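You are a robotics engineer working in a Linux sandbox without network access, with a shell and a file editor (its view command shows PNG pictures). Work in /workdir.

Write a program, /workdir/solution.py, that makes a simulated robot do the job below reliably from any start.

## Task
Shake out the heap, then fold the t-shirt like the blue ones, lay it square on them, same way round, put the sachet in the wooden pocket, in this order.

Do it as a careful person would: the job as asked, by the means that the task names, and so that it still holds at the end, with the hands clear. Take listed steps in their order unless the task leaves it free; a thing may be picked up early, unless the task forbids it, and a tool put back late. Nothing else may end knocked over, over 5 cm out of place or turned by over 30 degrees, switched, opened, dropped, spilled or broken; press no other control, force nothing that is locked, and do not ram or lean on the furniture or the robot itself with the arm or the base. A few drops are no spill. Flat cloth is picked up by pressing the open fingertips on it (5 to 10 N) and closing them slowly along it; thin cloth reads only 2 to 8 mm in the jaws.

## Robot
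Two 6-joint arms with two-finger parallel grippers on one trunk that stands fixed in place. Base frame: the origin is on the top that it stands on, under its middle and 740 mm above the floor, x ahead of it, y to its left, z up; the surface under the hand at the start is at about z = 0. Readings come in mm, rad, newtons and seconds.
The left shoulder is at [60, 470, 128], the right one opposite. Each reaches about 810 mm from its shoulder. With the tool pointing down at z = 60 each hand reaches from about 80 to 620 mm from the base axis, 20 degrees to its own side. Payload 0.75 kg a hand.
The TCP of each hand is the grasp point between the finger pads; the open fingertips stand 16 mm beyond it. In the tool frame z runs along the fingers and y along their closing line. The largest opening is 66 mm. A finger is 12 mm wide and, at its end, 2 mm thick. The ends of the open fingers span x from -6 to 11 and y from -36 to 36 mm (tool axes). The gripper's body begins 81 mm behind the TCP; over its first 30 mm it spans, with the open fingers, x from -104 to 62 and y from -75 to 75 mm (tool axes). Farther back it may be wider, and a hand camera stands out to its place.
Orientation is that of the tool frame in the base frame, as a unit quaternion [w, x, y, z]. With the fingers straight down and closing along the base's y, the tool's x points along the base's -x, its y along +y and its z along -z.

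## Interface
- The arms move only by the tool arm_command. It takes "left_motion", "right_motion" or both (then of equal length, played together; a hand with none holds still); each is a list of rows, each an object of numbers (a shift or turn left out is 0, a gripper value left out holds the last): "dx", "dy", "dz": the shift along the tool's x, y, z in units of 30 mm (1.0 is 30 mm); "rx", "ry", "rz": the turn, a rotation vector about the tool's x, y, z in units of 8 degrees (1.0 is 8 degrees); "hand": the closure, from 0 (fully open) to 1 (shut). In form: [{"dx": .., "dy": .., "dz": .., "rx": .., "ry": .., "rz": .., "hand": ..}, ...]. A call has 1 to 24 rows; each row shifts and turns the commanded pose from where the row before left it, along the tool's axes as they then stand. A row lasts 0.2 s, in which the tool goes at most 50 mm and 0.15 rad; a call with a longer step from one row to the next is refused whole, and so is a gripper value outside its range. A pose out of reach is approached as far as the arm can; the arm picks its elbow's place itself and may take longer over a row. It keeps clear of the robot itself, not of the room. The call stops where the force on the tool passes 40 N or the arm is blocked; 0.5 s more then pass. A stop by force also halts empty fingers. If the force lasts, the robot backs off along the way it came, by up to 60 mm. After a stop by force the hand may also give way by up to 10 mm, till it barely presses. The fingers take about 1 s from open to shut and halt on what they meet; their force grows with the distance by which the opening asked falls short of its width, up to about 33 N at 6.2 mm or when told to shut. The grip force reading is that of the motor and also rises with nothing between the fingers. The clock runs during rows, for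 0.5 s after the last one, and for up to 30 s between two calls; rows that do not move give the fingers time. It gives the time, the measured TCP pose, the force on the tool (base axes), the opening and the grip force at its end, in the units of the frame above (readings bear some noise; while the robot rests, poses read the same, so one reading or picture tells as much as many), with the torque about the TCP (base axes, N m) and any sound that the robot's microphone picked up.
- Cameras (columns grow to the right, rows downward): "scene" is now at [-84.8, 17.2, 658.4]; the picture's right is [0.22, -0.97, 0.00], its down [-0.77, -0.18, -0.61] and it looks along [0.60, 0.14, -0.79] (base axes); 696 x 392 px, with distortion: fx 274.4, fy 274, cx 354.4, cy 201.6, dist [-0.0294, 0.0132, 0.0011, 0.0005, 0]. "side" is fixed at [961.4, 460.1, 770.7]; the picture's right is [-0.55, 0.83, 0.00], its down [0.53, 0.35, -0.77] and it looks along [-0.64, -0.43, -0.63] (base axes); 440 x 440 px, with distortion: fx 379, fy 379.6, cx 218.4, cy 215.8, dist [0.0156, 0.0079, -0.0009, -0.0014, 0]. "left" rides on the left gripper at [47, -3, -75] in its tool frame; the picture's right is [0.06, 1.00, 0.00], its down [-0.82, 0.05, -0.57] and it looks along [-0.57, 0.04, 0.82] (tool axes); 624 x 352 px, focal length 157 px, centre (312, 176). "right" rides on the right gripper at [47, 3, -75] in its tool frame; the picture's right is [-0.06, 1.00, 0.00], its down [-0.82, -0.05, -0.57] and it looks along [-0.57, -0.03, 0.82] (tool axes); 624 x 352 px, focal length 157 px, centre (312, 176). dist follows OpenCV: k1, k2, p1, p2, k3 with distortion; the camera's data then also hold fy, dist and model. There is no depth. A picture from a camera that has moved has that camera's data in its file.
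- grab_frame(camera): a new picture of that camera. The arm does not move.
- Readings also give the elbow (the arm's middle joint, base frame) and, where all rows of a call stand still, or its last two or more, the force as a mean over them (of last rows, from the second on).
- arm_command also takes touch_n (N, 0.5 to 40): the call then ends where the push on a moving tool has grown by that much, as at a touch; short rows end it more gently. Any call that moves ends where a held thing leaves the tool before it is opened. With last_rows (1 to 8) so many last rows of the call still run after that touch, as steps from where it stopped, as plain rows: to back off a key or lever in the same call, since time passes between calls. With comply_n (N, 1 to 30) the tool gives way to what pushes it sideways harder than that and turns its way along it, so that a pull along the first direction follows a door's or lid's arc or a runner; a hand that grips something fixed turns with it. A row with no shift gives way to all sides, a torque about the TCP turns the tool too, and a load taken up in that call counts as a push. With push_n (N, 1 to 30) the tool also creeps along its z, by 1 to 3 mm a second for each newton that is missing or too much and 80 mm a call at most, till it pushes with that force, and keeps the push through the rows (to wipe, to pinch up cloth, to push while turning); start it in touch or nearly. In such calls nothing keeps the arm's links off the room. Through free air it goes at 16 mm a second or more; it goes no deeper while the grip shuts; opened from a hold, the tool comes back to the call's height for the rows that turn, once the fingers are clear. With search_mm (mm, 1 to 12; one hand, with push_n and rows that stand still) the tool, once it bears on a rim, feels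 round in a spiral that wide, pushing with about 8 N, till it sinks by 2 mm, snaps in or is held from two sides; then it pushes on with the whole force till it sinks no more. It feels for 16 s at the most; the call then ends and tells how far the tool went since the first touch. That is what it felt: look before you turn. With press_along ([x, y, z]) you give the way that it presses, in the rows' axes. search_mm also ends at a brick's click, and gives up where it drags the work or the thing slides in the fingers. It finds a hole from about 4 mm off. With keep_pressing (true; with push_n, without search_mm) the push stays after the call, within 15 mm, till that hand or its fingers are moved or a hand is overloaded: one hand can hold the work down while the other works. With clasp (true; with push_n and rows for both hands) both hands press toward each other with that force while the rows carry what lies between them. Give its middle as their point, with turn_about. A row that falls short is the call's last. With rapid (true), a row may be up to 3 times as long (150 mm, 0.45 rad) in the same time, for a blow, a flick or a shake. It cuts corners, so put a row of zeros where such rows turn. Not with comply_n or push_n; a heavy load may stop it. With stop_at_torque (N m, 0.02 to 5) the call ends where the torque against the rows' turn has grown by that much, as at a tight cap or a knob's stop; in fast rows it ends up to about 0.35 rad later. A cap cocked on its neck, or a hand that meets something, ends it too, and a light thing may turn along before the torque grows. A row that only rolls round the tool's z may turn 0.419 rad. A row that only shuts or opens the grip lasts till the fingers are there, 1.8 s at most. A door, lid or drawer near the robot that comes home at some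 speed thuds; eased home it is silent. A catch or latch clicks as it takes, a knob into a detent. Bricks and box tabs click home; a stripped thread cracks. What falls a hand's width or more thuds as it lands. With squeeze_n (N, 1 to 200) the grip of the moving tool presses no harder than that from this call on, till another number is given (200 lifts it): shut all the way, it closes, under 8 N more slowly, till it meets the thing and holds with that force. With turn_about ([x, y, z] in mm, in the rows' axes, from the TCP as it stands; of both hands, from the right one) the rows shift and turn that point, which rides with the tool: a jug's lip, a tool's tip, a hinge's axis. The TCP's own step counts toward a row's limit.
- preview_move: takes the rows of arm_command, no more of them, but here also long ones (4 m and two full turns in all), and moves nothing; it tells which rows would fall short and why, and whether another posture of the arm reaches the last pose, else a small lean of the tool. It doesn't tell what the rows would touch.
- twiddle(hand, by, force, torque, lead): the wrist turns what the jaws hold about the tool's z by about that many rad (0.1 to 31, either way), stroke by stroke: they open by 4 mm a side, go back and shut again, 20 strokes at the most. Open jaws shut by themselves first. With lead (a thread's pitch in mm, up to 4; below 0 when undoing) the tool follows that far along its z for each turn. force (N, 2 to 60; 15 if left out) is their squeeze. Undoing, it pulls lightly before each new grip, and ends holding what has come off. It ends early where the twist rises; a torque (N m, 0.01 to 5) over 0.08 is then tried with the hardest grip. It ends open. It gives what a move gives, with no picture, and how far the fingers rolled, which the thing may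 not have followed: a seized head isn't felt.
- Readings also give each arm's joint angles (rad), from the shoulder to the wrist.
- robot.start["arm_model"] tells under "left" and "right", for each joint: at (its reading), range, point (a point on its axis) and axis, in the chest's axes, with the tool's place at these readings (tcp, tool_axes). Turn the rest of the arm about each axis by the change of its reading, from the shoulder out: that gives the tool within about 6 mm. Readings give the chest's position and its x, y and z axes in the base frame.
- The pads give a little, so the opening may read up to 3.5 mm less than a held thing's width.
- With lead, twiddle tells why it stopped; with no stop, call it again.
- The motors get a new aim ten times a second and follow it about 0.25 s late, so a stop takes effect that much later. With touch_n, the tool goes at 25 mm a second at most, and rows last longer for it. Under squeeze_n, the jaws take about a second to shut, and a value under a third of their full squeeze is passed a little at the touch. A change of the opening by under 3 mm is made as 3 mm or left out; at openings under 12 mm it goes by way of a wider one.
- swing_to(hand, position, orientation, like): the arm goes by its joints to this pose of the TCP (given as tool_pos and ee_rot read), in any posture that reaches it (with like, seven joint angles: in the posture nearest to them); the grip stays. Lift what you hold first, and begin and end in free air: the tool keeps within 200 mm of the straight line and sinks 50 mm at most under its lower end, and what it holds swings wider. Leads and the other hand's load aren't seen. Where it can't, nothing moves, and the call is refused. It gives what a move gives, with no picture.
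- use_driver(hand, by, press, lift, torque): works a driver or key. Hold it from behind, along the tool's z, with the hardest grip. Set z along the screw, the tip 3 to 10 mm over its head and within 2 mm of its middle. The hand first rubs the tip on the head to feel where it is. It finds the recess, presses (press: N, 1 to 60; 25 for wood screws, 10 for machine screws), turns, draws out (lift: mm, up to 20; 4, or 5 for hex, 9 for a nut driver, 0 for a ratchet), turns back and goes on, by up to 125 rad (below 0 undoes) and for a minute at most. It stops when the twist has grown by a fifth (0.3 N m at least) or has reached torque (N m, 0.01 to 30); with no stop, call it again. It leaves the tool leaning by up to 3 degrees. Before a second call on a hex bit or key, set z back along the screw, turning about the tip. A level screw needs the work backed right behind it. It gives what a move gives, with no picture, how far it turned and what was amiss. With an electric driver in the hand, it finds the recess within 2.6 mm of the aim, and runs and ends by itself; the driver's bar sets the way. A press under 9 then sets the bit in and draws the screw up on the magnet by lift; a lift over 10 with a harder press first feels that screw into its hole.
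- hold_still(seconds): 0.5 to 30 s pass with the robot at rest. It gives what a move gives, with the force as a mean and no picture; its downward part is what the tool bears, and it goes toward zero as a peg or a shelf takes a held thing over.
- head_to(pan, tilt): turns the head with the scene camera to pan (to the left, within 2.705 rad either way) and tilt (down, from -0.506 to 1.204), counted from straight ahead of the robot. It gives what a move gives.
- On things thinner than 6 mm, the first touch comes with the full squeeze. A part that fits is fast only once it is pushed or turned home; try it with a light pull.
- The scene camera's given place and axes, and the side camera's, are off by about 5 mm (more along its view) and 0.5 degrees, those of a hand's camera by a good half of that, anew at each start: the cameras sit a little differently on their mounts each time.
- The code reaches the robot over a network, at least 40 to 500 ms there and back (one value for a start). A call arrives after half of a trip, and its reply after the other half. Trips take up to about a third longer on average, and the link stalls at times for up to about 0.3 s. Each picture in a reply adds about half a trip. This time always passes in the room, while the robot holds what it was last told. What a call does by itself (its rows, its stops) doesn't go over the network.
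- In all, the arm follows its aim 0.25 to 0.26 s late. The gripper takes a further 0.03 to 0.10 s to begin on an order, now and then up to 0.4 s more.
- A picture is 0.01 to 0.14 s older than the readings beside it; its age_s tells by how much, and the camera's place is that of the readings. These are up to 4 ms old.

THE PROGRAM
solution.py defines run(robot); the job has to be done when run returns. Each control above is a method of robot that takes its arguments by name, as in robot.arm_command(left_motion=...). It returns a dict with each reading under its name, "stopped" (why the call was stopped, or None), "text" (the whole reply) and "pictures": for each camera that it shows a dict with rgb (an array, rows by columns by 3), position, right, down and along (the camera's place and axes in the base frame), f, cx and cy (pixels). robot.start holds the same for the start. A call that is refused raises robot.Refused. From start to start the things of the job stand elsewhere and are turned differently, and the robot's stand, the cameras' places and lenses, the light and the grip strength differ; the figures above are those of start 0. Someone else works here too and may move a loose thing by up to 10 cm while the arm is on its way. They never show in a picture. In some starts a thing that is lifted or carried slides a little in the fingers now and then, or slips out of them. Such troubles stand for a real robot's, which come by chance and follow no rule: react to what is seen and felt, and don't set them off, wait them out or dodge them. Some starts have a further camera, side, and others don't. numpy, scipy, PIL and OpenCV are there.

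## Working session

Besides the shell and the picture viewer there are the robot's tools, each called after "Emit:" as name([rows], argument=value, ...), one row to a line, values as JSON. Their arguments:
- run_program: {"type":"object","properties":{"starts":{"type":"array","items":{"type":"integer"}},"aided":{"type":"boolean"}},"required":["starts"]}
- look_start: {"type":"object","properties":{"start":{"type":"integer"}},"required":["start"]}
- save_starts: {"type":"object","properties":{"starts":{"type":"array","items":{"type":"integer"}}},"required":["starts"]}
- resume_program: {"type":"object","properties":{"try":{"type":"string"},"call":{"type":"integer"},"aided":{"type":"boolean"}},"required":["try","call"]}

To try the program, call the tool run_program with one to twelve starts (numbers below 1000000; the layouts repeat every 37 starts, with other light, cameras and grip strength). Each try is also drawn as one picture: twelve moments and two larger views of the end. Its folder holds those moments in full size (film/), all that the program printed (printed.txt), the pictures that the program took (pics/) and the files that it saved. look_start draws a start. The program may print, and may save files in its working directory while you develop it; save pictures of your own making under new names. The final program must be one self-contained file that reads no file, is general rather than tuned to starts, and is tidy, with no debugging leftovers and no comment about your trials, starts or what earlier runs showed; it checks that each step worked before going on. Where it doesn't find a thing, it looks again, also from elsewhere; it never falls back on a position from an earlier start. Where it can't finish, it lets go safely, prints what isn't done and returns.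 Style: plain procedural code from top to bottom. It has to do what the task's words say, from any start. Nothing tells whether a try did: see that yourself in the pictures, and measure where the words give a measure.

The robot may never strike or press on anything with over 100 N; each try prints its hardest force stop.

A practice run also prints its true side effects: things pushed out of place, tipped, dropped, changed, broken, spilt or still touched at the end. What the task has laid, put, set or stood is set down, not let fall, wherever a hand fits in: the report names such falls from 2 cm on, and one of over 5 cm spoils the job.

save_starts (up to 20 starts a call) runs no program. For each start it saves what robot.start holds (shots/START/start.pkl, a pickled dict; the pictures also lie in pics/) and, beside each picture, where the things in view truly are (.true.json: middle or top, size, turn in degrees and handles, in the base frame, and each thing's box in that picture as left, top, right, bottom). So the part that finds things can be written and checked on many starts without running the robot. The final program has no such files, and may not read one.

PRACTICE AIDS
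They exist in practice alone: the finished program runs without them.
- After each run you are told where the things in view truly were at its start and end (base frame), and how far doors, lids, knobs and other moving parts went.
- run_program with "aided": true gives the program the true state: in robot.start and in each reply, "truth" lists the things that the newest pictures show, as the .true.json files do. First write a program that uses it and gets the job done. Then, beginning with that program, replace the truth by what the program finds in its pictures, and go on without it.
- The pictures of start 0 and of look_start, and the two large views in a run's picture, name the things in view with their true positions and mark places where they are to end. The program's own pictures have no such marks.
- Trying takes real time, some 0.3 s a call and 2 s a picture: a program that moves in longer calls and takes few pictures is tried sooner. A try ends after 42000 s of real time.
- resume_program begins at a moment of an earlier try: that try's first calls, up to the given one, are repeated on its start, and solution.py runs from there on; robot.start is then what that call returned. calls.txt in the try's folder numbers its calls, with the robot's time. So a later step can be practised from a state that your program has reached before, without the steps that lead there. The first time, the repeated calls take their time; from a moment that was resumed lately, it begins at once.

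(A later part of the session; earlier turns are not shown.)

```bash
cd /workdir; sed -n 1,380p src/c_steps.py
```

```text
# Pinching cloth

def edge_grip(hand, inner, out, toward, width, tilt, pitch, follow):
    """A grip across an edge: one fingertip at inner on the cloth, the other width mm farther out and lower."""
    middle, slope = inner + out * width / 2, np.tan(np.radians(pitch))
    head = heading(perp(out) * np.sign(perp(out) @ toward))
    R = leaning(hand, [on_level(middle, -8), on_level(middle + 8 * along(head), 50)], head, tilt,
                (heading(-out), pitch))
    return {'middle': middle, 'R': R, 'span': width * np.hypot(1, slope), 'rise': width / 2 * slope,
            'draw': -out * (follow * width + 4 * give(hand, middle)),
            'peek': along(head) * max(0, 14 - 50 * R[:2, 2] @ along(head)) + 38 * slope * out}


def corner_target(corner, ahead, aside, grip, toward):
    """The target for a pinch at a corner whose edges face ahead and aside."""
    inner = corner - grip[0] * ahead - grip[1] * aside
    return inner, along(grip[2]) @ (ahead, aside), toward, [(aside, grip[1]), (ahead, grip[0])]


def give(hand, p):
    """By how many mm the arm yields to a newton there."""
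    return (distance(hand, p) / 460) ** 2


def hover(grips, z):
    """Hold the open hands over their grips so that their cameras see them."""
    ways = {}
    for hand, grip in grips.items():
        p = grip['middle'] + grip['peek']
        ways[hand] = [way(hand, 0.85 * p + 0.15 * aim(hand)[:2], z + 55, grip['R'], closure(grip['span']), FAST),
                      way(hand, p, z, grip['R'])]
    go(ways)


def press_and_shut(grips, surface):
    """Press the open fingertips down till the force shows it, and close them slowly along the table."""
    level = {hand: max(surface, grip['rise']) for hand, grip in grips.items()}
    go({hand: [point(grip['middle'], level[hand] + 18, grip['R'], closure(grip['span']))]
        for hand, grip in grips.items()}, 14)
    log('   lag', {h: np.round(lag(h), 1) for h in grips}, 'F', {h: force(h)[2] for h in grips})  #dev
    ways = {}
    for hand, grip in grips.items():
        p, off = grip['middle'], np.clip(lag(hand), -6, (6, 6, 8))
        z = level[hand] - off[2] - 4 * give(hand, p) + 12 * norm(grip['R'][:2, 2])
        ways[hand] = [point(p - off[:2] - 1.5 * along(bearing(hand, p)), z, grip['R'])]
    for _ in range(4):
        play(route(ways, 9))
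        show('down', ways)  #dev
        ways = {hand: [point(p, p[2] - min(11 - force(hand)[2], 8) * give(hand, p), R)]
                for hand, (p, R) in S['aim'].items() if hand in grips and force(hand)[2] < 6.5}
        if not ways:
            break
    paths = {}
    for hand, grip in grips.items():
        p, R = S['aim'][hand]
        p = p - (0, 0, (np.clip(10 - force(hand)[2], 0, 8) - np.clip(force(hand)[2] - 18, 0, 6) / 2) * give(hand, p))
        draw = on_level(grip['draw'], -grip['rise'])
        paths[hand] = [(p, R, S['closed'][hand])] + [(p + draw * k, R, 1.) for k in (0.1, 0.35, 0.65, 0.85, 0.93, 1)]
        S['pinched'][hand] = grip['middle'], R
    S['squeeze'] = 30
    play(paths)
    S['squeeze'] = 200
    if any(holds(hand) and S['reading'][hand + '_grip_force'] < 10 for hand in grips):
        set_fingers(grips, 1.)
    show('pinch', grips)  #dev


def poor_grips(grips, least, together=False):
    """Open the hands that hold less cloth than that, or all of them if they work too closely to try again singly."""
    poor = [hand for hand in grips if not holds(hand) or opening(hand) < least]
    paths = {}
    for hand in grips if poor and together else poor:
        p, R = on_level(aim(hand), measured(hand)[0][2] + 9), S['aim'][hand][1]
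        paths[hand] = [(p, R, 1.), (p, R, 1.), (p, R, closure(grips[hand]['span']))]
    if paths:
        log('   MISSED', list(paths))  #dev
        play(paths)
    return list(paths)


def pinch_edges(shirt, targets, pitch=4., tilts=(0, 0), surface=2., follow=0.35, thick=1.55, together=False):
    """Pinch the shirt next to its outline. Gives the pinched points as the scene camera would place them.

    A target is the inner fingertip's place, the way to the outer one, roughly the way that the hand faces, and the way
    and distance to each edge close by.
    """
    todo, pinched = list(targets), {}
    for deeper, gap, steeper, least in ((0, 9, 0, thick), (3, 5, -6, 0.8 * thick), (7, 11, 5, 0)):
        grips = {}
        for hand in todo:
            inner, out, toward, edges = targets[hand]
            width = min(far / max(normal @ out, 0.1) for normal, far in edges) + deeper + gap
            grips[hand] = edge_grip(hand, inner + S['offset'][hand] - deeper * out, out, toward, width,
                                    tilts[HANDS.index(hand)], pitch + steeper, follow)
        hover(grips, surface + 38)
        for hand, grip in grips.items():
            inner, out, _, edges = targets[hand]
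            c, planned = colours(hand_picture(hand), surface + 1.5), inner + S['offset'][hand]
            match_shirt(hand, c, shirt, inner)
            seen = inner + S['offset'][hand]
            for normal, far in edges:
                log('   edge', hand, edge_along(c, seen + far * normal, normal, 16 + 2 * deeper))  #dev
                seen = seen + normal * (edge_along(c, seen + far * normal, normal, 16 + 2 * deeper) or 0)
            grip['middle'] = grip['middle'] + seen - planned
            pinched[hand] = seen - S['offset'][hand] - deeper * out
        press_and_shut(grips, surface)
        todo = poor_grips(grips, least, together)
        if not todo:
            return pinched
    raise RuntimeError('the fingers get no hold of the t-shirt')


def put_back():
    """After a mishap near the table: take what a hand still holds back to where it was pinched, and let go."""
    ways = {}
    for hand in filter(holds, HANDS):
        p, R = S['pinched'][hand]
        height = 12 + min(0.3 * norm(aim(hand)[:2] - p), 90)
        ways[hand] = [way(hand, (aim(hand)[:2] + p) / 2, max(height, aim(hand)[2] / 2), R), way(hand, p, 10, R)]
    if ways:
        play(route(ways, 28))
    let_go(HANDS)


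def put_down():
    """After a mishap in the air: draw what is still held out on the table, and let go. Gives where the hands did."""
    high = [hand for hand in HANDS if holds(hand) and aim(hand)[2] > 60]
    if len(high) < 2:
        let_go([hand for hand in HANDS if hand not in high], 40)
    if not high:
        return None
    if len(high) == 2:
        half = norm(aim('left') - aim('right')) / 2
        stations = (480, half, -55, 440, 55), (370, half, -55, 250, 40), (190, half, -55, 20, 20)
    else:
        stations = (430, 70, 0, 510, 70), (520, 35, 0, 510, 70), (325, 100, -35, 265, 45), (130, 170, -70, 20, 20)
    ways = {hand: [aloft(hand, aim(hand), max(aim(hand)[2], 400), 55)]
            + [aloft(hand, (x, y + SIDE[hand] * out), z, tilt) for x, out, y, z, tilt in stations] for hand in high}
    play(route(ways))
    held = np.array([aim(hand)[:2] for hand in high])
    let_go(high, 34)
    return held


# Shaking out

def choose_place(cam, shirt, half_shape, best_x, xs):
    """Where on the table a shape, given by one half, lies clear of the other things."""
    c = colours(cam, 0)
    things = solid_part(c['wood'] | c['blue'] | c['purple'], 6) & ~grown(shirt, 8)
    spots = np.array([(x, y) for x in xs for y in range(-130, 46, 5)], float)
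    shape = np.array([(u, s * v) for u, v in half_shape for s in (-1, 1)], float)
    room = sample(clearance(things | ~S['table']), spots[:, None] + shape).min(1)
    best = (np.minimum(room, 24) - np.abs(spots - (best_x, -55)) @ (0.2, 0.15)).argmax()
    log('   place', spots[best], 'room', round(float(room[best])))  #dev
    return spots[best]


def pinch_heap(ends, takers):
    """Pinch ends of the heap; takers tells which hand takes which end."""
    on_pile = (np.abs(to_frame(ends, S['board']) - (PILE_MIDDLE, 0)) < PILE / 2 - 15).all(1).any()
    insist(on_pile and 'the t-shirt lies crumpled on the pile')

    def grip_at(hand, p):
        out = unit(ends[takers[hand]] - ends[1 - takers[hand]])
        return {'middle': p, 'out': out, 'span': 36, 'rise': 0, 'draw': -4 * out, 'peek': 0,
                'R': leaning(hand, [on_level(p, -8), on_level(p, 110)], bearing(hand, p), 24)}

    grips = {hand: grip_at(hand, ends[k] - 12 * unit(ends[k] - ends[1 - k])) for hand, k in takers.items()}
    for depth, least in (10, 1.85), (13, 1.5), (16, 0):
        hover(grips, 70)
        for hand, grip in grips.items():
            c = colours(hand_picture(hand), 5)
            cloth = c['yellow'] & c['seen'] & around(grip['middle'], 55)
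            insist(cloth.sum() < 25 and 'the heap is not where it was seen')
            inside = -clearance(c['yellow'] | ~c['seen'])[cloth]
            points = GRID[cloth][inside >= min(depth, inside.max())]
            outmost = points @ grip['out'] - 0.35 * norm(points - grip['middle'], axis=1)
            grips[hand] = grip_at(hand, points[outmost.argmax()])
        press_and_shut(grips, 3.)
        grips = {hand: grips[hand] for hand in poor_grips(grips, least)}
        if not grips:
            return
    raise RuntimeError('the fingers get no hold of the heap')


def draw_nearer(ends, k):
    """One hand draws the end of the heap that the other one cannot reach toward that hand."""
    hand, toward = HANDS[1 - k], -along(bearing(HANDS[k], ends[k]))
    pinch_heap(ends, {hand: k})
    p, R = S['aim'][hand]
    carry({hand: [raised(hand, 45), way(hand, p[:2] + 90 * toward, 45, R), way(hand, p[:2] + 120 * toward, 14, R)]}, 30)
    let_go([hand], 34)


def spread_heap(cam, shirt, ends, half):
    """Lift the heap by its ends, stretch and shake it, and draw it out toward the robot. Gives where it was let go."""
    x0, y0 = choose_place(cam, shirt, [(0, 235), (40, 215), (90, 165), (200, 165), (325, 165)], 165, range(135, 200, 5))
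    pinch_heap(ends, {'left': 0, 'right': 1})

    def held(hand, x, z, tilt):
        return aloft(hand, vec(x, y0 + SIDE[hand] * half), z, tilt)

    carry({hand: [raised(hand, 90), aloft(hand, (held(hand, 380, 450, 55)[0] + aim(hand)) / 2, 290, 40),
                  held(hand, 380, 450, 55)] for hand in HANDS})
    while half < 220 and force('right')[1] - force('left')[1] < 7:
        half += 18
        carry({hand: [held(hand, 380, 450, 55)] for hand in HANDS})
    log('   stretched', half)  #dev
    half -= 4
    shake(2)
    carry({hand: [held(hand, x0 + 390, 375, 55), held(hand, x0 + 240, 240, 40), held(hand, x0, 20, 20)]
           for hand in HANDS})
    let_go(HANDS, 34, {hand: vec(-12, 12 * SIDE[hand]) for hand in HANDS})
    return vec((x0, y0 + half), (x0, y0 - half))


def pinch_hem(shirt, hem, first):
    """Pinch the hem's corners, the left hand that with the index first. Gives half the span that keeps it taut."""
    across = unit(hem[1] - hem[0])
    pinch_edges(shirt, {hand: corner_target(hem[k], -perp(across), (2 * k - 1) * across, HEM_GRIP,
                                            along(0.7 * bearing(hand, hem[k])))
                        for hand, k in zip(HANDS, (first, 1 - first))}, 3, (15, 15), thick=1.85)
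    log('   hem span', round(norm(aim('left') - aim('right')) / 2 + 3), 'of', round(norm(hem[1] - hem[0]) / 2))  #dev
    return norm(aim('left') - aim('right')) / 2 + 3


def lay_from_hem(cam, shirt, hem, first):
    """Hang the shirt from its hem, shake it, and draw it out flat toward the robot. Gives where it was let go."""
    shape = [(0, 160), (120, 160), (245, 195), (290, 215), (330, 230), (385, 135), (425, 55), (420, 0)]
    x0, y0 = choose_place(cam, shirt, shape, 120, range(95, 160, 5))
    half = pinch_hem(shirt, hem, first)

    def at(hand, x):
        return vec(x + S['offset'][hand][0], y0 + SIDE[hand] * half)

    def held(hand, x, z, tilt):
        return way(hand, at(hand, x), z, facing(-90 * SIDE[hand], min(tilt, 45)))

    carry({hand: [raised(hand, 70), held(hand, np.clip(hem[0, 0], 320, 460), 330, 50), held(hand, 460, 535, 72)]
           for hand in HANDS})
    shake(1)
    peek('side'); log('   tension', (force('right') - force('left'))[1] / 2)  #dev
    ways = {}
    for hand in HANDS:
        R = laying(hand, vec(0, 0, 0), HEM_GRIP[2], 12, 3)
        ways[hand] = [held(hand, 590, 440, 65), held(hand, 400, 290, 45), way(hand, at(hand, x0 + 90), 70, R),
                      way(hand, at(hand, x0 + 18), 4, R, None, 30)]
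    carry(ways)
    let_go(HANDS, 24, {hand: 24 * along((180 - HEM_GRIP[2]) * SIDE[hand]) for hand in HANDS})
    return np.array([at(hand, x0) for hand in HANDS])


def lay_crosswise(shirt, hem):
    """Lay the shirt down with one corner of its hem behind the other, so that the hands can change corners."""
    half = pinch_hem(shirt, hem, 0)
    stations = ((300, -55, 90, 240, 40), (350, -55, 90, 440, 55), (350, -110, 135, 440, 55), (350, -170, 180, 400, 55),
                (350, -90, 180, 220, 40), (350, 40, 180, 12, 20))
    carry({hand: [raised(hand, 70)] + [aloft(hand, vec(x, y) + SIDE[hand] * half * along(turn), z, tilt)
                                       for x, y, turn, z, tilt in stations] for hand in HANDS})
    let_go(HANDS, 24, {hand: vec(0, 20) for hand in HANDS})


def shake_out():
    """Work on the shirt till it lies flat, front down, with its hem toward the robot. Gives its mask and frame."""
    moves, held = [None], None
    for moves_left in range(12, -1, -1):
        cam, shirt = search('t-shirt', find_shirt)
        last = next(move for move in moves[::-1] if move != 'mishap')
        misfit, hem = find_hem(shirt, held if last == 'spread' else ())
        frame = flat_frame(shirt, hem) if misfit < 5 else None
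        note('shake out', moves, 'hem', round(misfit, 1), 'area', shirt.sum() * CELL ** 2, 'print', shows_print(cam, shirt))  #dev
        if frame is not None and not shows_print(cam, shirt):
            return shirt, frame
        insist(not moves_left and 'the t-shirt does not come to lie flat')
        ends = far_ends(cam, shirt) if held is None else new_ends(shirt, held)
        stretch, area = list(map(distance, HANDS, ends)), shirt.sum() * CELL ** 2
        by_hem = area > 70000 and misfit < 8 if last in ('spread', 'crosswise') else area > 115000 and misfit < 5.5
        if by_hem:
            first = hem[:, 0 if last == 'crosswise' else 1].argmax()
            stuck = moves[-2:] == ['mishap'] * 2 or (moves[-3:] == ['hem'] * 3 and frame is None)
            by_hem = not stuck and max(map(distance, HANDS, hem[[first, 1 - first]])) < 735
        try:
            if by_hem and frame is not None:
                move, held = 'crosswise', lay_crosswise(shirt, hem)
            elif by_hem:
                move, held = 'hem', lay_from_hem(cam, shirt, hem, first)
            elif max(stretch) > 735:
                move = 'nearer'
                draw_nearer(ends, np.argmax(stretch))
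            else:
                half = 185 if held is None else min(185, norm(ends[0] - ends[1]) / 2)
                move, held = 'spread', spread_heap(cam, shirt, ends, half)
        except RuntimeError:
            mishap()  #dev
            laid = put_down()
            move, held = ('mishap', held) if laid is None else ('put down', laid)
        moves.append(move)


# Folding

def fold_over(hand, frame, start, flat, line, top):
    """Carry the pinched point from start over the line to the mirror image of its place on the flat shirt."""
    pivot = line + 5

    def at(u, v, z, pace):
        return way(hand, spot(frame, hand, u, v) + S['offset'][hand], z, S['pinched'][hand][1], None, pace)

    arc = []
    for angle in (40, 70, 105, 135):
        u, v = start + (flat - start) * min(1, angle / 105)
        out, up = 0.93 * (v - pivot) * along(angle)
        arc.append(at(u, pivot + out, 4 + up, 28))
    end = 2 * pivot - flat[1]
    log('   fold', hand, np.round(start), np.round(flat), round(end))  #dev
    carry({hand: arc + [at(flat[0], end + 14, top + 10, 28), at(flat[0], end, top, 15)]})
    let_go([hand], 22, {hand: -22 * outward(frame, hand)})


def smoothed_out(edge):
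    """Where a point of the outline would be on the flat shirt; a sleeve with its end turned in lies farther up."""
    if edge[0] < 200:
        return edge
    return edge + (min(19, norm(CUFF - edge)) * unit(CUFF - edge) if edge[0] < CUFF[0] + 10 else (-8, 14))


def fold_edges(shirt, frame, edges, bite, line, tops):
    """Pinch the sides at edges, and fold first the left and then the right one over the line."""
    pinched = pinch_edges(shirt, {hand: (spot(frame, hand, u, v - bite), outward(frame, hand), along(frame[2]),
                                         [(outward(frame, hand), bite)]) for hand, (u, v) in edges.items()})
    start = {hand: to_frame(p, frame) * (1, SIDE[hand]) for hand, p in pinched.items()}
    if len(edges) == 2:
        u, v = start['right']
        flap, aside = v - line - 5, tipped(S['aim']['right'][1], frame[2] + 90, 25)
        carry({'right': [way('right', spot(frame, 'right', u, v - 0.04 * flap) + S['offset']['right'], 4 + 0.25 * flap,
                             aside)]}, 28)
    for hand, top in zip(HANDS, tops):
        if hand in edges:
            fold_over(hand, frame, start[hand], start[hand] + smoothed_out(edges[hand]) - edges[hand], line, top)


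def waist(edge):
    return vec(55, reach_at(edge, 55))


def cuff(edge):
    """The place for the fingers on a sleeve's end."""
    sleeve = edge[(edge[:, 0] > 235) & (edge[:, 0] < 365)]
    insist(len(sleeve) == 0 and 'the t-shirt has left its place')
    u = min(sleeve[sleeve[:, 1] > sleeve[:, 1].max() - 3, 0].mean() - 16, 325)
    return vec(u, reach_at(edge, u))


def fold_in_sides(shirt, frame):
    """Fold in the sides at the hem, then at the sleeves. Gives the shirt's new mask."""
    for find, bite, line, tops in (waist, 16, WAIST_LINE, (7, 7)), (cuff, 18, CUFF_LINE, (9, 13)):
        for tries_left in (3, 2, 1, 0):
            edges = {hand: find(half_outline(shirt, frame, hand)) for hand in HANDS}
            note('sides', find.__name__, {h: np.round(e) for h, e in edges.items()})  #dev
            edges = {hand: edge for hand, edge in edges.items() if edge[1] > 122}
            if not edges:
                break
            insist(not tries_left and 'a side of the t-shirt does not stay folded')
            try:
                fold_edges(shirt, frame, edges, bite, line, tops)
                shirt = look_at_shirt()
            except RuntimeError:
                mishap()  #dev
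                put_back()
                before, shirt = shirt, look_at_shirt()
                if abs(shirt.sum() / before.sum() - 1) < 0.04:
                    frame = frame + on_level(GRID[shirt].mean(0) - GRID[before].mean(0), 0)
    return shirt


def end_corners(shirt, frame, end, grip):
    """Targets at the corners of the near (-1) or far (1) end of the shirt, once its sides are folded in."""
    targets = {}
    for hand in HANDS:
```

```bash
cd /workdir; sed -n 380,740p src/c_steps.py; cat src/z_dev.py src/z_var.py build.sh
```

```text
    for hand in HANDS:
        u = ends_at(shirt, frame, 60 * SIDE[hand], 4)[end > 0]
        v = np.clip(reach_at(half_outline(shirt, frame, hand), u - end * (grip[0] + 10)), 68, 112)
        u = ends_at(shirt, frame, (v - grip[1]) * SIDE[hand], 3)[end > 0]
        log('   corner', hand, round(u), round(v))  #dev
        out = outward(frame, hand)
        targets[hand] = corner_target(spot(frame, hand, u, v), end * along(frame[2]), out, grip, -out)
    return targets


def near_tilts(frame):
    """The tilts that keep both hands, at the near corners of the shirt, clear of each other and the robot's post."""
    return np.clip(vec(2, 0) - vec(0.2, -0.2) * frame[1], 2, 16)


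def hem_middle(shirt, frame):
    """The middle of the folded shirt's near end."""
    u = np.mean([ends_at(shirt, frame, v, 10)[0] for v in (-60, 60)])
    left, right = (np.mean([reach_at(half_outline(shirt, frame, hand), u + k) for k in (20, 35, 50)]) for hand in HANDS)
    return vec(u, (left - right) / 2)


def fold_shoulders(shirt, frame):
    """Pinch both shoulders, draw the shirt clear of the robot's post, and carry them over the hem."""
    hem = hem_middle(shirt, frame)
    drag = vec(np.clip(207 - place(hem, frame)[0], 0, 100), 0)
    pinched = pinch_edges(shirt, end_corners(shirt, frame, 1, SHOULDER_GRIP), 7., (24, 24), 3., 0.4, 1.85)
    start = {hand: to_frame(p, frame) for hand, p in pinched.items()}
    first, half = dict(S['aim']), (start['left'] - start['right'])[1] / 2 + 6

    def arc(angles, hem):
        ways = {hand: [] for hand in HANDS}
        for hand, tilt in zip(HANDS, near_tilts(frame)):
            p0 = place(start[hand] + drag + (8, 6 * SIDE[hand]), frame) + S['offset'][hand]
            p1 = place(hem + (-PAST_HEM, half * SIDE[hand]), frame) + usual_offset([hand])
            last = laying(hand, frame, SHOULDER_GRIP[2], tilt + 9, 22)
            for angle in angles:
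                back, up = along(angle)
                R = tipped(blend(first[hand][1], last, (1 - back) / 2), frame[2] - 90 * SIDE[hand], 12 * up)
                ways[hand].append(way(hand, p0 + (p1 - p0) * (1 - back) / 2, 14 + 165 * up, R, None,
                                      35 if 0 < angle < 165 else 20))
        carry(ways)

    log('   hem', np.round(hem), 'drag', np.round(drag), start, half)  #dev
    arc((0, 25, 50, 75, 95), hem + drag)
    shirt = find_shirt(picture('scene'))
    insist(shirt is None and 'the t-shirt has left its place')
    log('   hem now', np.round(hem_middle(shirt, frame))); peek('side')  #dev
    arc((115, 135, 155, 170, 180), np.clip(hem_middle(shirt, frame), hem + drag - 40, hem + drag + 40))
    show('landed'); peek('side')  #dev
    let_go(HANDS, 24, {hand: 22 * along(frame[2] + (180 - SHOULDER_GRIP[2]) * SIDE[hand]) for hand in HANDS})


def fold_in_half(shirt, frame):
    """Gives the folded shirt's mask and frame."""
    for _ in range(3):
        frame = centred(shirt, vec(*GRID[shirt].mean(0), frame[2]), -185, 170)[0]
        note('strip', np.round(frame, 1), np.round(ends_at(shirt, frame, 0, 80)), [(u, *(round(reach_at(half_outline(shirt, frame, h), u - 210)) for h in HANDS)) for u in range(20, 400, 40)])  #dev
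        try:
            fold_shoulders(shirt, frame)
        except RuntimeError:
            mishap()  #dev
            put_back()
        shirt = look_at_shirt()
        lengths = [np.ptp(ends_at(shirt, frame, v, 10)) for v in (-55, 55)]
        note('packet', np.round(lengths), np.round(ends_at(shirt, frame, 0, 70)))  #dev
        if all(-25 < length - PILE[0] < 55 for length in lengths):
            return shirt, folded_frame(shirt, frame)[0]
        insist(min(lengths) < 350 and 'the t-shirt is folded askew')
    raise RuntimeError('the shoulders do not stay on the hem')


# Moving the board

def work_place(board, shirt):
    """A free place for the board at which both hands reach the pile."""
    off_shirt, on_table = clearance(shirt), -clearance(S['table'])
    rim = np.array([p for k in np.linspace(-1, 1, 8) for s in (-1, 1) for p in ((k, s), (s, k))])
    rim = rim * BOARD / 2 + (BOARD_MIDDLE, 0)
    spots = np.array([(x, y) for x in range(120, 330, 10) for y in range(100, 460, 10)], float)

    def lack(distances, least):
        return np.maximum(least - distances.min(1), 0)

    best = (np.inf,)
    for turn in range(-50, 11, 5):
        edge = spots[:, None] + place(rim, vec(0, 0, turn))
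        grips = spots[:, None] + place([(40, FOLD_SPAN), (40, -FOLD_SPAN), (305, -FOLD_SPAN)], vec(0, 0, turn))
        cost = 6 * (lack(sample(off_shirt, edge), 35) + lack(sample(on_table, edge), -10)
                    + lack(distance('left', edge), 135) + lack(norm(edge, axis=-1), 80))
        cost += 3 * lack(distance('left', grips[:, :1]), 235)
        cost += np.maximum(distance('right', grips[:, 1:]) - (740, 710), 0).sum(1)
        cost += 0.04 * norm(spots - board[:2], axis=1) + 0.3 * abs(turn - board[2]) + 0.4 * abs(turn + 10)
        if cost.min() < best[0]:
            best = cost.min(), vec(*spots[cost.argmin()], turn)
    log('   work place', best)  #dev
    return best[1]


def is_at(board, goal, within):
    return norm(board[:2] - goal[:2]) < within and abs(board[2] - goal[2]) < 0.4 * within


def past_the_foot(board):
    """The board's frame, moved away from the left arm's foot if it is too close to that."""
    foot = to_frame(SHOULDER['left'], board) - (BOARD_MIDDLE, 0)
    gap = np.clip(foot, -BOARD / 2, BOARD / 2) - foot
    return vec(*place(unit(gap) * max(135 - norm(gap), 0), board), board[2])


def slide_board(board, goal, within, looked_again):
    """Take the board by the side wall of its pocket and slide it to goal."""
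    wall = (-4, -61)
    p = place(wall, board) + usual_offset()
    R = leaning('left', [on_level(p, 10)], board[2])
    go({'left': [way('left', p, 150, R, closure(50), FAST), way('left', p, 52, R)]})
    seen = match_board(hand_picture('left'), board, -1)
    log('   board', np.round(board, 1), 'by hand', seen if seen is None else np.round(seen, 1))  #dev
    insist(seen is None and not looked_again and 'the board is not where it was seen')
    seen = board + on_level(usual_offset(), 0) if seen is None else seen
    off = np.clip(lag('left'), -8, 8)
    p = place(wall, seen) - 0.6 * off[:2]
    R = leaning('left', [on_level(p, 10)], seen[2])
    go({'left': [point(p, 36, R), point(p, 14 - off[2], R, None, 15)]})
    S['squeeze'] = 40
    set_fingers(['left'], 1., 5)
    show('wall', ['left'])  #dev
    insist(not 3 < opening('left') < 13 and 'the fingers have missed the pocket')
    shift, z, target = aim('left')[:2] - place(wall, board), aim('left')[2] + 6, goal
    for _ in range(3):
        stations = [*map(past_the_foot, np.linspace(S['board'], target, 2 + int(norm(target - S['board']) / 34))[1:-1]),
                    target]
        go({'left': [way('left', place(wall, at) + shift, z, rotation((0, 0, np.radians(at[2] - board[2]))) @ R)
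                     for at in stations]}, 18, 0.05)
        S['board'] = target
        found = find_board(picture('scene'), goal)
        log('   at', found, 'goal', goal)  #dev
        if found is None or is_at(found, goal, 0.6 * within):
            break
        target = target + np.clip(goal - found, (-25, -25, -12), (25, 25, 12))


def bring_board(goal, within):
    for attempt in range(5):
        board = look_at_board()
        note('board', np.round(board, 1), 'goal', np.round(goal, 1))  #dev
        if is_at(board, goal, within):
            return board
        insist(attempt == 4 and 'the board does not go to its place')
        with suppress(RuntimeError):
            slide_board(board, goal, within, attempt > 0)
        S['squeeze'] = 200
        let_go(['left'], max(26, opening('left')))


# Laying the folded shirt on the pile

def lead_fold(frame, level, grips, *stations):
    """Lead the held fold through stations: how far ahead of and above its place on a shirt at frame, and the pace."""
    turn = rotation((0, 0, np.radians(frame[2])))
    carry({hand: [way(hand, place(grip + (u, 0), frame), level + z, turn @ R, None, pace) for u, z, pace in stations]
           for hand, (grip, R) in grips.items()})
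    log('   lag', {h: np.round(lag(h)) for h in HANDS}, 'w', [opening(h) for h in HANDS], 'T', round((force('right') - force('left'))[1] / 2, 1))  #dev


def lift_by_fold(frame):
    """Pinch all layers at the last fold and lift. Gives the hands' poses in the shirt's frame, and the way down.

    The way down leads from where the shirt hangs over its collar's place to where it lies drawn out.
    """
    shirt = search('t-shirt', lambda cam: find_shirt(cam, 20))[1]
    frame, half = folded_frame(shirt, frame)
    ahead, targets = along(frame[2]), {}
    for hand in HANDS:
        u = ends_at(shirt, frame, FOLD_SPAN * SIDE[hand], 5)[1] - FOLD_BITE
        targets[hand] = spot(frame, hand, u, FOLD_SPAN), ahead, -outward(frame, hand), [(ahead, FOLD_BITE)]
    pinched = pinch_edges(shirt, targets, 8., FOLD_TILTS, 6., thick=3.4, together=True)
    log('   half', np.round(half), 'frame', np.round(frame, 1), 'grips', {h: np.round(to_frame(p, frame)) for h, p in pinched.items()}); peek('side')  #dev
    shift = np.mean([measured(hand)[0][:2] - pinched[hand] for hand in HANDS], 0)
    frame = frame + on_level(shift, 0)
    grips = {hand: (to_frame(measured(hand)[0], frame) + (0, 2 * SIDE[hand]),
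                    rotation((0, 0, -np.radians(frame[2]))) @ S['aim'][hand][1]) for hand in HANDS}
    long = 2 * half[0] - FOLD_BITE + 8
    lead_fold(frame, 0, grips, (-4, 35, 20), (-25, 90, 28), (-65, 150, 30), (-110, long, 30),
              (-125, PILE_TOP + long + 25, 30))
    peek('side')  #dev
    return grips, [(-long - 22, long + 22, 30), (-long - 5, long - 12, 20), (45 - long, long - 45, 28),
                   (105 - long, long - 95, 28), (-45, 55, 28), (-12, 30, 20), (0, 18, 12)]


def make_room(frame):
    """Move the folded shirt to the right, out of the board's way. Gives its new frame."""
    goal = vec(290, -70, 0)
    grips, down = lift_by_fold(frame)
    lead_fold(goal, 0, grips, *down, (0, 14, 10))
    let_go(HANDS, 28, dict.fromkeys(HANDS, vec(18, 0)))
    return goal


def lay_on_pile(pile, frame):
    """Lift the folded shirt by its fold, set its collar on the pile's near end and draw it out over the pile."""
    goal = pile + on_level(usual_offset(), 0)
    grips, down = lift_by_fold(frame)
    for tries_left in (2, 1, 0):
        log('   hang pile', np.round(pile, 1), 'goal', np.round(goal, 1))  #dev
        lead_fold(goal, PILE_TOP, grips, down[0])
        peek('side')  #dev
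        lead_fold(goal, PILE_TOP, grips, *down[1:])
        off = off_pile(picture('scene'), pile)
        show('set'); log('   off', np.round(off)); peek('side')  #dev
        laid, goal = goal, vec(*place(-off, goal), goal[2])
        if not tries_left or (off[0] < 7 and abs(off[1]) < 9):
            break
        lead_fold(laid, PILE_TOP, grips, *down[4:1:-1], np.add(down[0], (22, 0, 0)))
    lead_fold(goal, PILE_TOP, grips, (0, 14, 10))
    peek('scene')  #dev
    let_go(HANDS, 28, dict.fromkeys(HANDS, 18 * along(pile[2])))


def lies_square(pile):
    """Whether the shirt's four edges are those of the pile."""
    shirt = search('t-shirt', lambda cam: find_shirt(cam, PILE_TOP + 14))[1]
    sides = [side_line(half_outline(shirt, pile, hand), -60, 85) @ (1, u) for hand in HANDS for u in (-60, 85)]
    off = np.r_[np.abs(ends_at(shirt, pile, 0, 70)) - PILE[0] / 2, np.array(sides) - PILE[1] / 2]
    note('on pile: near far left left right right', np.round(off))  #dev
    peek('side')  #dev
    return np.abs(off).max() < 25


def fold_onto_pile():
    """Gives whether the shirt has come to lie square on the pile."""
    shirt, frame = shake_out()
    shirt = fold_in_sides(shirt, frame)
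    shirt, frame = fold_in_half(shirt, frame)
    if frame[1] > 10:
        frame, shirt = make_room(frame), look_at_shirt()
    S['home'] = look_at_board()
    board = bring_board(work_place(S['home'], shirt), 22)
    pile = search('pile', lambda cam: find_pile(cam, board))[1]
    lay_on_pile(pile, frame)
    return lies_square(pile)


def return_board():
    if S['home'] is not None:
        bring_board(S['home'], 14)
        S['home'] = None


# The sachet

def take_sachet(hand, sachet, level):
    """Grip the sachet across its width. Gives how high the fingertips are over what it lies on."""
    head = max(sachet[2] + vec(-180, 0, 180), key=lambda a: along(a) @ along(0.6 * bearing(hand, sachet)))
    p = sachet[:2] + 22 * along(head)
    R = leaning(hand, [on_level(p, 0), on_level(p, 60)], head)
    go({hand: [way(hand, p, 150, R, 0., FAST), way(hand, p, level + 62, R)]})
    seen = find_sachet(hand_picture(hand), around(sachet, 140))
    log('   sachet', np.round(sachet), 'by hand', seen if seen is None else np.round(seen))  #dev
    insist(seen is None and 'the sachet is not where it was seen')
    R = leaning(hand, [on_level(seen, 0), on_level(seen, 60)], head + (seen[2] - head + 90) % 180 - 90)
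    go({hand: [point(seen, level + 34, R)]})
    off = np.clip(lag(hand), -9, 9)
    go({hand: [point(seen[:2] - off[:2], level + 7 - off[2], R)]}, 16)
    S['squeeze'] = 9
    set_fingers([hand], 1., 2)
    show('sachet', [hand])  #dev
    insist(not 15 < opening(hand) < 50 and 'the fingers have missed the sachet')
    return measured(hand)[0][2] - level


def set_down(hand, p, R, z):
    """Lower the held sachet till it touches, which is when the fingertips are at about z, and let go."""
    carry({hand: [way(hand, p, z + 12, R)]}, 14)
    play(route({hand: [way(hand, p, z - lag(hand)[2] - 8, R)]}, 3), touch_n=5)
    show('set down', [hand])  #dev
    set_fingers([hand], closure(opening(hand) + 12), 3)
    go({hand: [raised(hand, aim(hand)[2] + 35, 20), raised(hand, 160, FAST), parked(hand)]})


def hand_across(height):
    """Carry the sachet low over the table to where the left hand reaches it."""
    z, middle = aim('right')[2] + 16, vec(265, 15)
    carry({'right': [raised('right', z, 15), way('right', middle, z, facing(0))]}, 36)
    set_down('right', middle, facing(0), height)


def put_in_pocket(board, height):
    """Carry the sachet in from the side, just over the rim, and lower it where the hand's camera sees the pocket."""
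    R, z = leaning('left', [on_level(board, 10)], board[2] - 90), height + 41

    def beside(v, level, pace=None):
        return way('left', place((-5, v), board), level, R, None, pace)

    carry({'left': [raised('left', z - 20, 15), beside(-230, z - 8), beside(-165, z)]}, 36)
    high = z - np.clip(lag('left')[2], -12, 0)
    carry({'left': [beside(-140, high, 15), beside(40, high)]}, 36)
    seen = match_board(hand_picture('left'), board, 1)
    log('   pocket', np.round(board, 1), 'by hand', seen if seen is None else np.round(seen, 1))  #dev
    seen = board + on_level(usual_offset(), 0) if seen is None else seen
    R = leaning('left', [on_level(seen, 10)], seen[2] - 90)
    carry({'left': [way('left', seen, z - 4, R)]}, 20)
    set_down('left', seen[:2] - np.clip(lag('left')[:2], -8, 8), R, POCKET_FLOOR + height)


def stow_sachet():
    for moves_left in range(7, -1, -1):
        board = look_at_board()
        sachet = search('sachet', lambda cam: find_sachet(cam, grown(S['table'], 10)))[1]
        u, v = to_frame(sachet, board)
        note('sachet', np.round(sachet), 'in pocket frame', round(u), round(v))  #dev
        if abs(u) < 34 and abs(v) < 70:
            return
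        insist(not moves_left and 'the sachet does not get into the pocket')
        hand = 'left' if distance('left', sachet) < 570 else 'right'
        height = 0
        try:
            height = take_sachet(hand, sachet, BOARD_TOP if -45 < u < 60 and abs(v) < BOARD[1] / 2 else 0)
            if hand == 'left':
                put_in_pocket(board, height)
            else:
                hand_across(height)
        except RuntimeError:
            mishap()  #dev
            if holds(hand):
                play(route({hand: [way(hand, aim(hand), height + 2, S['aim'][hand][1])]}, 7))
            let_go([hand], FULL_OPENING)


# The job

def run(robot):
    S.update(robot=robot, reading=robot.start, view=None, board=None, home=None, squeeze=200, pinched={},
             adrift=set(),
             told=dict.fromkeys(HANDS, 200), closed=dict.fromkeys(HANDS, 0.),
             offset={hand: vec(0, 0) for hand in HANDS}, offsets={hand: [] for hand in HANDS})
    S['aim'] = {hand: measured(hand) for hand in HANDS}
    todo = ['fold the t-shirt and lay it on the pile', 'put the sachet in the pocket']
    try:
        park(HANDS)
        S['table'] = search('table', find_table)[1]
        look_at_board()
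        for tries_left in (1, 0):
            try:
                if not fold_onto_pile():
                    print('Not done: the t-shirt is on the pile, but its edges are not square with it.')
                break
            except RuntimeError as trouble:
                mishap()  #dev
                put_down()
                return_board()
                insist(not tries_left and trouble)
        todo[0] = 'slide the board back to its place'
        return_board()
        del todo[0]
        stow_sachet()
    except (RuntimeError, robot.Refused) as trouble:
        mishap()  #dev
        S['aim'] = {hand: measured(hand) for hand in HANDS}
        put_down()
        print(f'Not done: {"; ".join(todo)}. Reason: {trouble}.')


# ---- development harness
import traceback
def log(*a):
    with open('log.txt','a') as f: print(*a,file=f)
def truth(name):
    for t in S.get('truth') or []:
        if t['name']==name: return t
def note(*a):
    t=truth('yellow t-shirt'); log('==',S['reading']['time_s'],*a)
    if t: log('      truth',{k:v for k,v in t.items() if k not in('name','box')})
    if a[0] in('board','sachet') or 'pile' in a[0]: log('      ',[{k:v for k,v in t.items() if k in('centre','top','yaw','tilt')} for t in S.get('truth') or [] if t['name'] in('wooden pocket','folded blue t-shirt','sachet')])
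def show(tag,hands=HANDS):
    r=S['reading']; s=f"[{tag}] t={r['time_s']}"
    for h in hands: s+=f"\n    {h[0]} tip={np.round(measured(h)[0],1)} err={np.round(lag(h),1)} F={r[h+'_force']} w={r[h+'_gripper_width']} g={r[h+'_grip_force']}"
    log(s)
def mishap(): log('   MISHAP',traceback.format_exc().strip().splitlines()[-1]); show('mishap')
def picture(camera):
    r=S['robot'].grab_frame(camera=camera)
    if camera=='scene' and 'truth' in r: S['truth']=r['truth']
    return r['pictures'][camera]
def peek(*cams):
    for c in cams:
        try: picture(c)
        except Exception: pass
    t=truth('yellow t-shirt')
    if 'scene' in cams and t: log('      truth',{k:v for k,v in t.items() if k not in('name','box')})
import contextlib
@contextlib.contextmanager
def suppress(e):
    try: yield
    except e: mishap()
class TimeUp(Exception): pass
_play=play
def play(paths,**o):
    if S['reading']['time_s']>S.get('cap',CAP): raise TimeUp
    return _play(paths,**o)
DROP=None; FLIP=0
_shake,_sp,_lc,_ls=shake,shows_print,lay_crosswise,lies_square
def shake(n):
    S['shakes']=S.get('shakes',0)+1
    if DROP and S['shakes']==DROP[0]: set_fingers([DROP[1]],0.6); log('forced drop'); raise RuntimeError('dropped')
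    _shake(n)
def shows_print(cam,shirt): return True if FLIP and not S.get('flipped') else _sp(cam,shirt)
def lay_crosswise(*a): S['flipped']=1; return _lc(*a)
def lies_square(pile):
    r=_ls(pile)
    if DROP or FLIP: S['cap']=0
    return r
_run=run
def run(robot):
    S['truth']=robot.start.get('truth'); t=truth('linen board')
    if t:
        L=min(LAY,key=lambda s:np.hypot(LAY[s][0]-t['centre'][0],LAY[s][1]-t['centre'][1])); globals().update(VAR.get(L,{})); log('layout',L,VAR.get(L))
    try: _run(robot); log('end',S['reading']['time_s'])
    except Exception: log(traceback.format_exc())
LAY={0: [430.0, 389.0], 1: [390.0, 378.0], 2: [362.0, 382.0], 3: [398.0, 306.0], 4: [390.0, 335.0], 5: [521.0, 327.0], 6: [340.0, 332.0], 7: [446.0, 345.0], 8: [475.0, 417.0], 9: [381.0, 461.0], 10: [445.0, 367.0], 11: [350.0, 351.0], 12: [352.0, 303.0], 13: [479.0, 438.0], 14: [393.0, 304.0], 15: [398.0, 337.0], 16: [359.0, 315.0], 17: [386.0, 348.0], 18: [506.0, 386.0], 19: [415.0, 345.0], 20: [465.0, 420.0], 21: [333.0, 342.0], 22: [432.0, 388.0], 23: [361.0, 385.0], 24: [339.0, 331.0], 25: [391.0, 446.0], 26: [469.0, 281.0], 27: [503.0, 453.0], 28: [487.0, 424.0], 29: [444.0, 427.0], 30: [627.0, 325.0], 31: [400.0, 372.0], 32: [416.0, 384.0], 33: [345.0, 322.0], 34: [356.0, 302.0], 35: [359.0, 483.0], 36: [378.0, 336.0]}
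CAP=320
VAR={3:dict(WAIST_LINE=80.,CUFF_LINE=66.),4:dict(WAIST_LINE=80.,CUFF_LINE=66.),5:dict(WAIST_LINE=88.,CUFF_LINE=66.),6:dict(WAIST_LINE=88.,CUFF_LINE=66.),
     7:dict(DROP=(2,'right')),8:dict(DROP=(1,'left')),9:dict(DROP=(2,'left')),10:dict(FLIP=1)}
#!/bin/bash
# build.sh dev|final [extra files]
cd /workdir/src
if [ "$1" = final ]; then cat a_head.py b_vision.py c_steps.py | grep -v '  #dev$' > /workdir/solution.py
else shift; cat a_head.py b_vision.py c_steps.py z_dev.py z_var.py "$@" > /workdir/solution.py; fi
python3 -m py_compile /workdir/solution.py && wc -l /workdir/solution.py && date
```

```bash
cd /workdir/runs; for r in 027_*; do echo "=== $r $(ls $r/pics | wc -l) pics"; grep -E "match" $r/log.txt | awk '{printf "%s ", $NF} END {print ""}'; done; du -sh 027_*; df -h /workdir | tail -1
```

```text
=== 027_start112 118 pics
0.009 0.016 0.025 0.054 0.032 0.059 0.035 0.05 0.046 0.043 0.029 0.162 0.057 0.015 
=== 027_start113 112 pics
0.007 0.006 0.01 0.023 0.015 0.035 0.013 0.043 0.03 0.033 
=== 027_start114 114 pics
0.008 0.005 0.01 0.014 0.038 0.022 0.016 0.038 0.054 0.088 
=== 027_start115 112 pics
0.002 0.004 0.009 0.007 0.025 0.009 0.027 0.038 0.045 0.201 0.01 0.009 0.023 0.02 
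=== 027_start116 102 pics
0.009 0.012 0.021 0.05 0.299 0.287 0.297 0.332 0.342 0.3 0.302 0.186 0.343 
=== 027_start117 120 pics
0.015 0.006 0.035 0.019 0.051 0.041 0.029 0.032 0.076 0.111 
=== 027_start118 118 pics
0.005 0.007 0.004 0.003 0.008 0.027 0.003 0.015 0.012 0.022 0.035 0.054 0.025 0.05 
=== 027_start119 106 pics
0.012 0.01 0.008 0.008 0.02 0.022 0.022 0.013 0.032 0.024 0.097 
=== 027_start120 86 pics
0.006 0.008 0.02 0.006 0.008 0.019 0.007 0.008 0.007 0.015 0.004 
=== 027_start121 96 pics
0.004 0.003 0.012 0.011 0.018 0.029 0.013 0.016 0.015 0.064 0.011 0.007 0.014 0.02 0.015 0.021 0.017 
=== 027_start139 144 pics
0.014 0.007 0.027 0.01 0.023 0.019 0.022 0.032 0.025 0.043 0.037 0.021 0.02 0.026 0.038 0.034 0.019 0.029 0.034 0.096 
=== 027_start141 124 pics
0.014 0.006 0.008 0.028 0.006 0.023 0.014 0.016 0.058 0.055 0.101 0.054 
23M	027_start112
22M	027_start113
24M	027_start114
23M	027_start115
20M	027_start116
27M	027_start117
23M	027_start118
24M	027_start119
19M	027_start120
19M	027_start121
31M	027_start139
27M	027_start141
/dev/vda        252G  2.3G   79G   3% /
```

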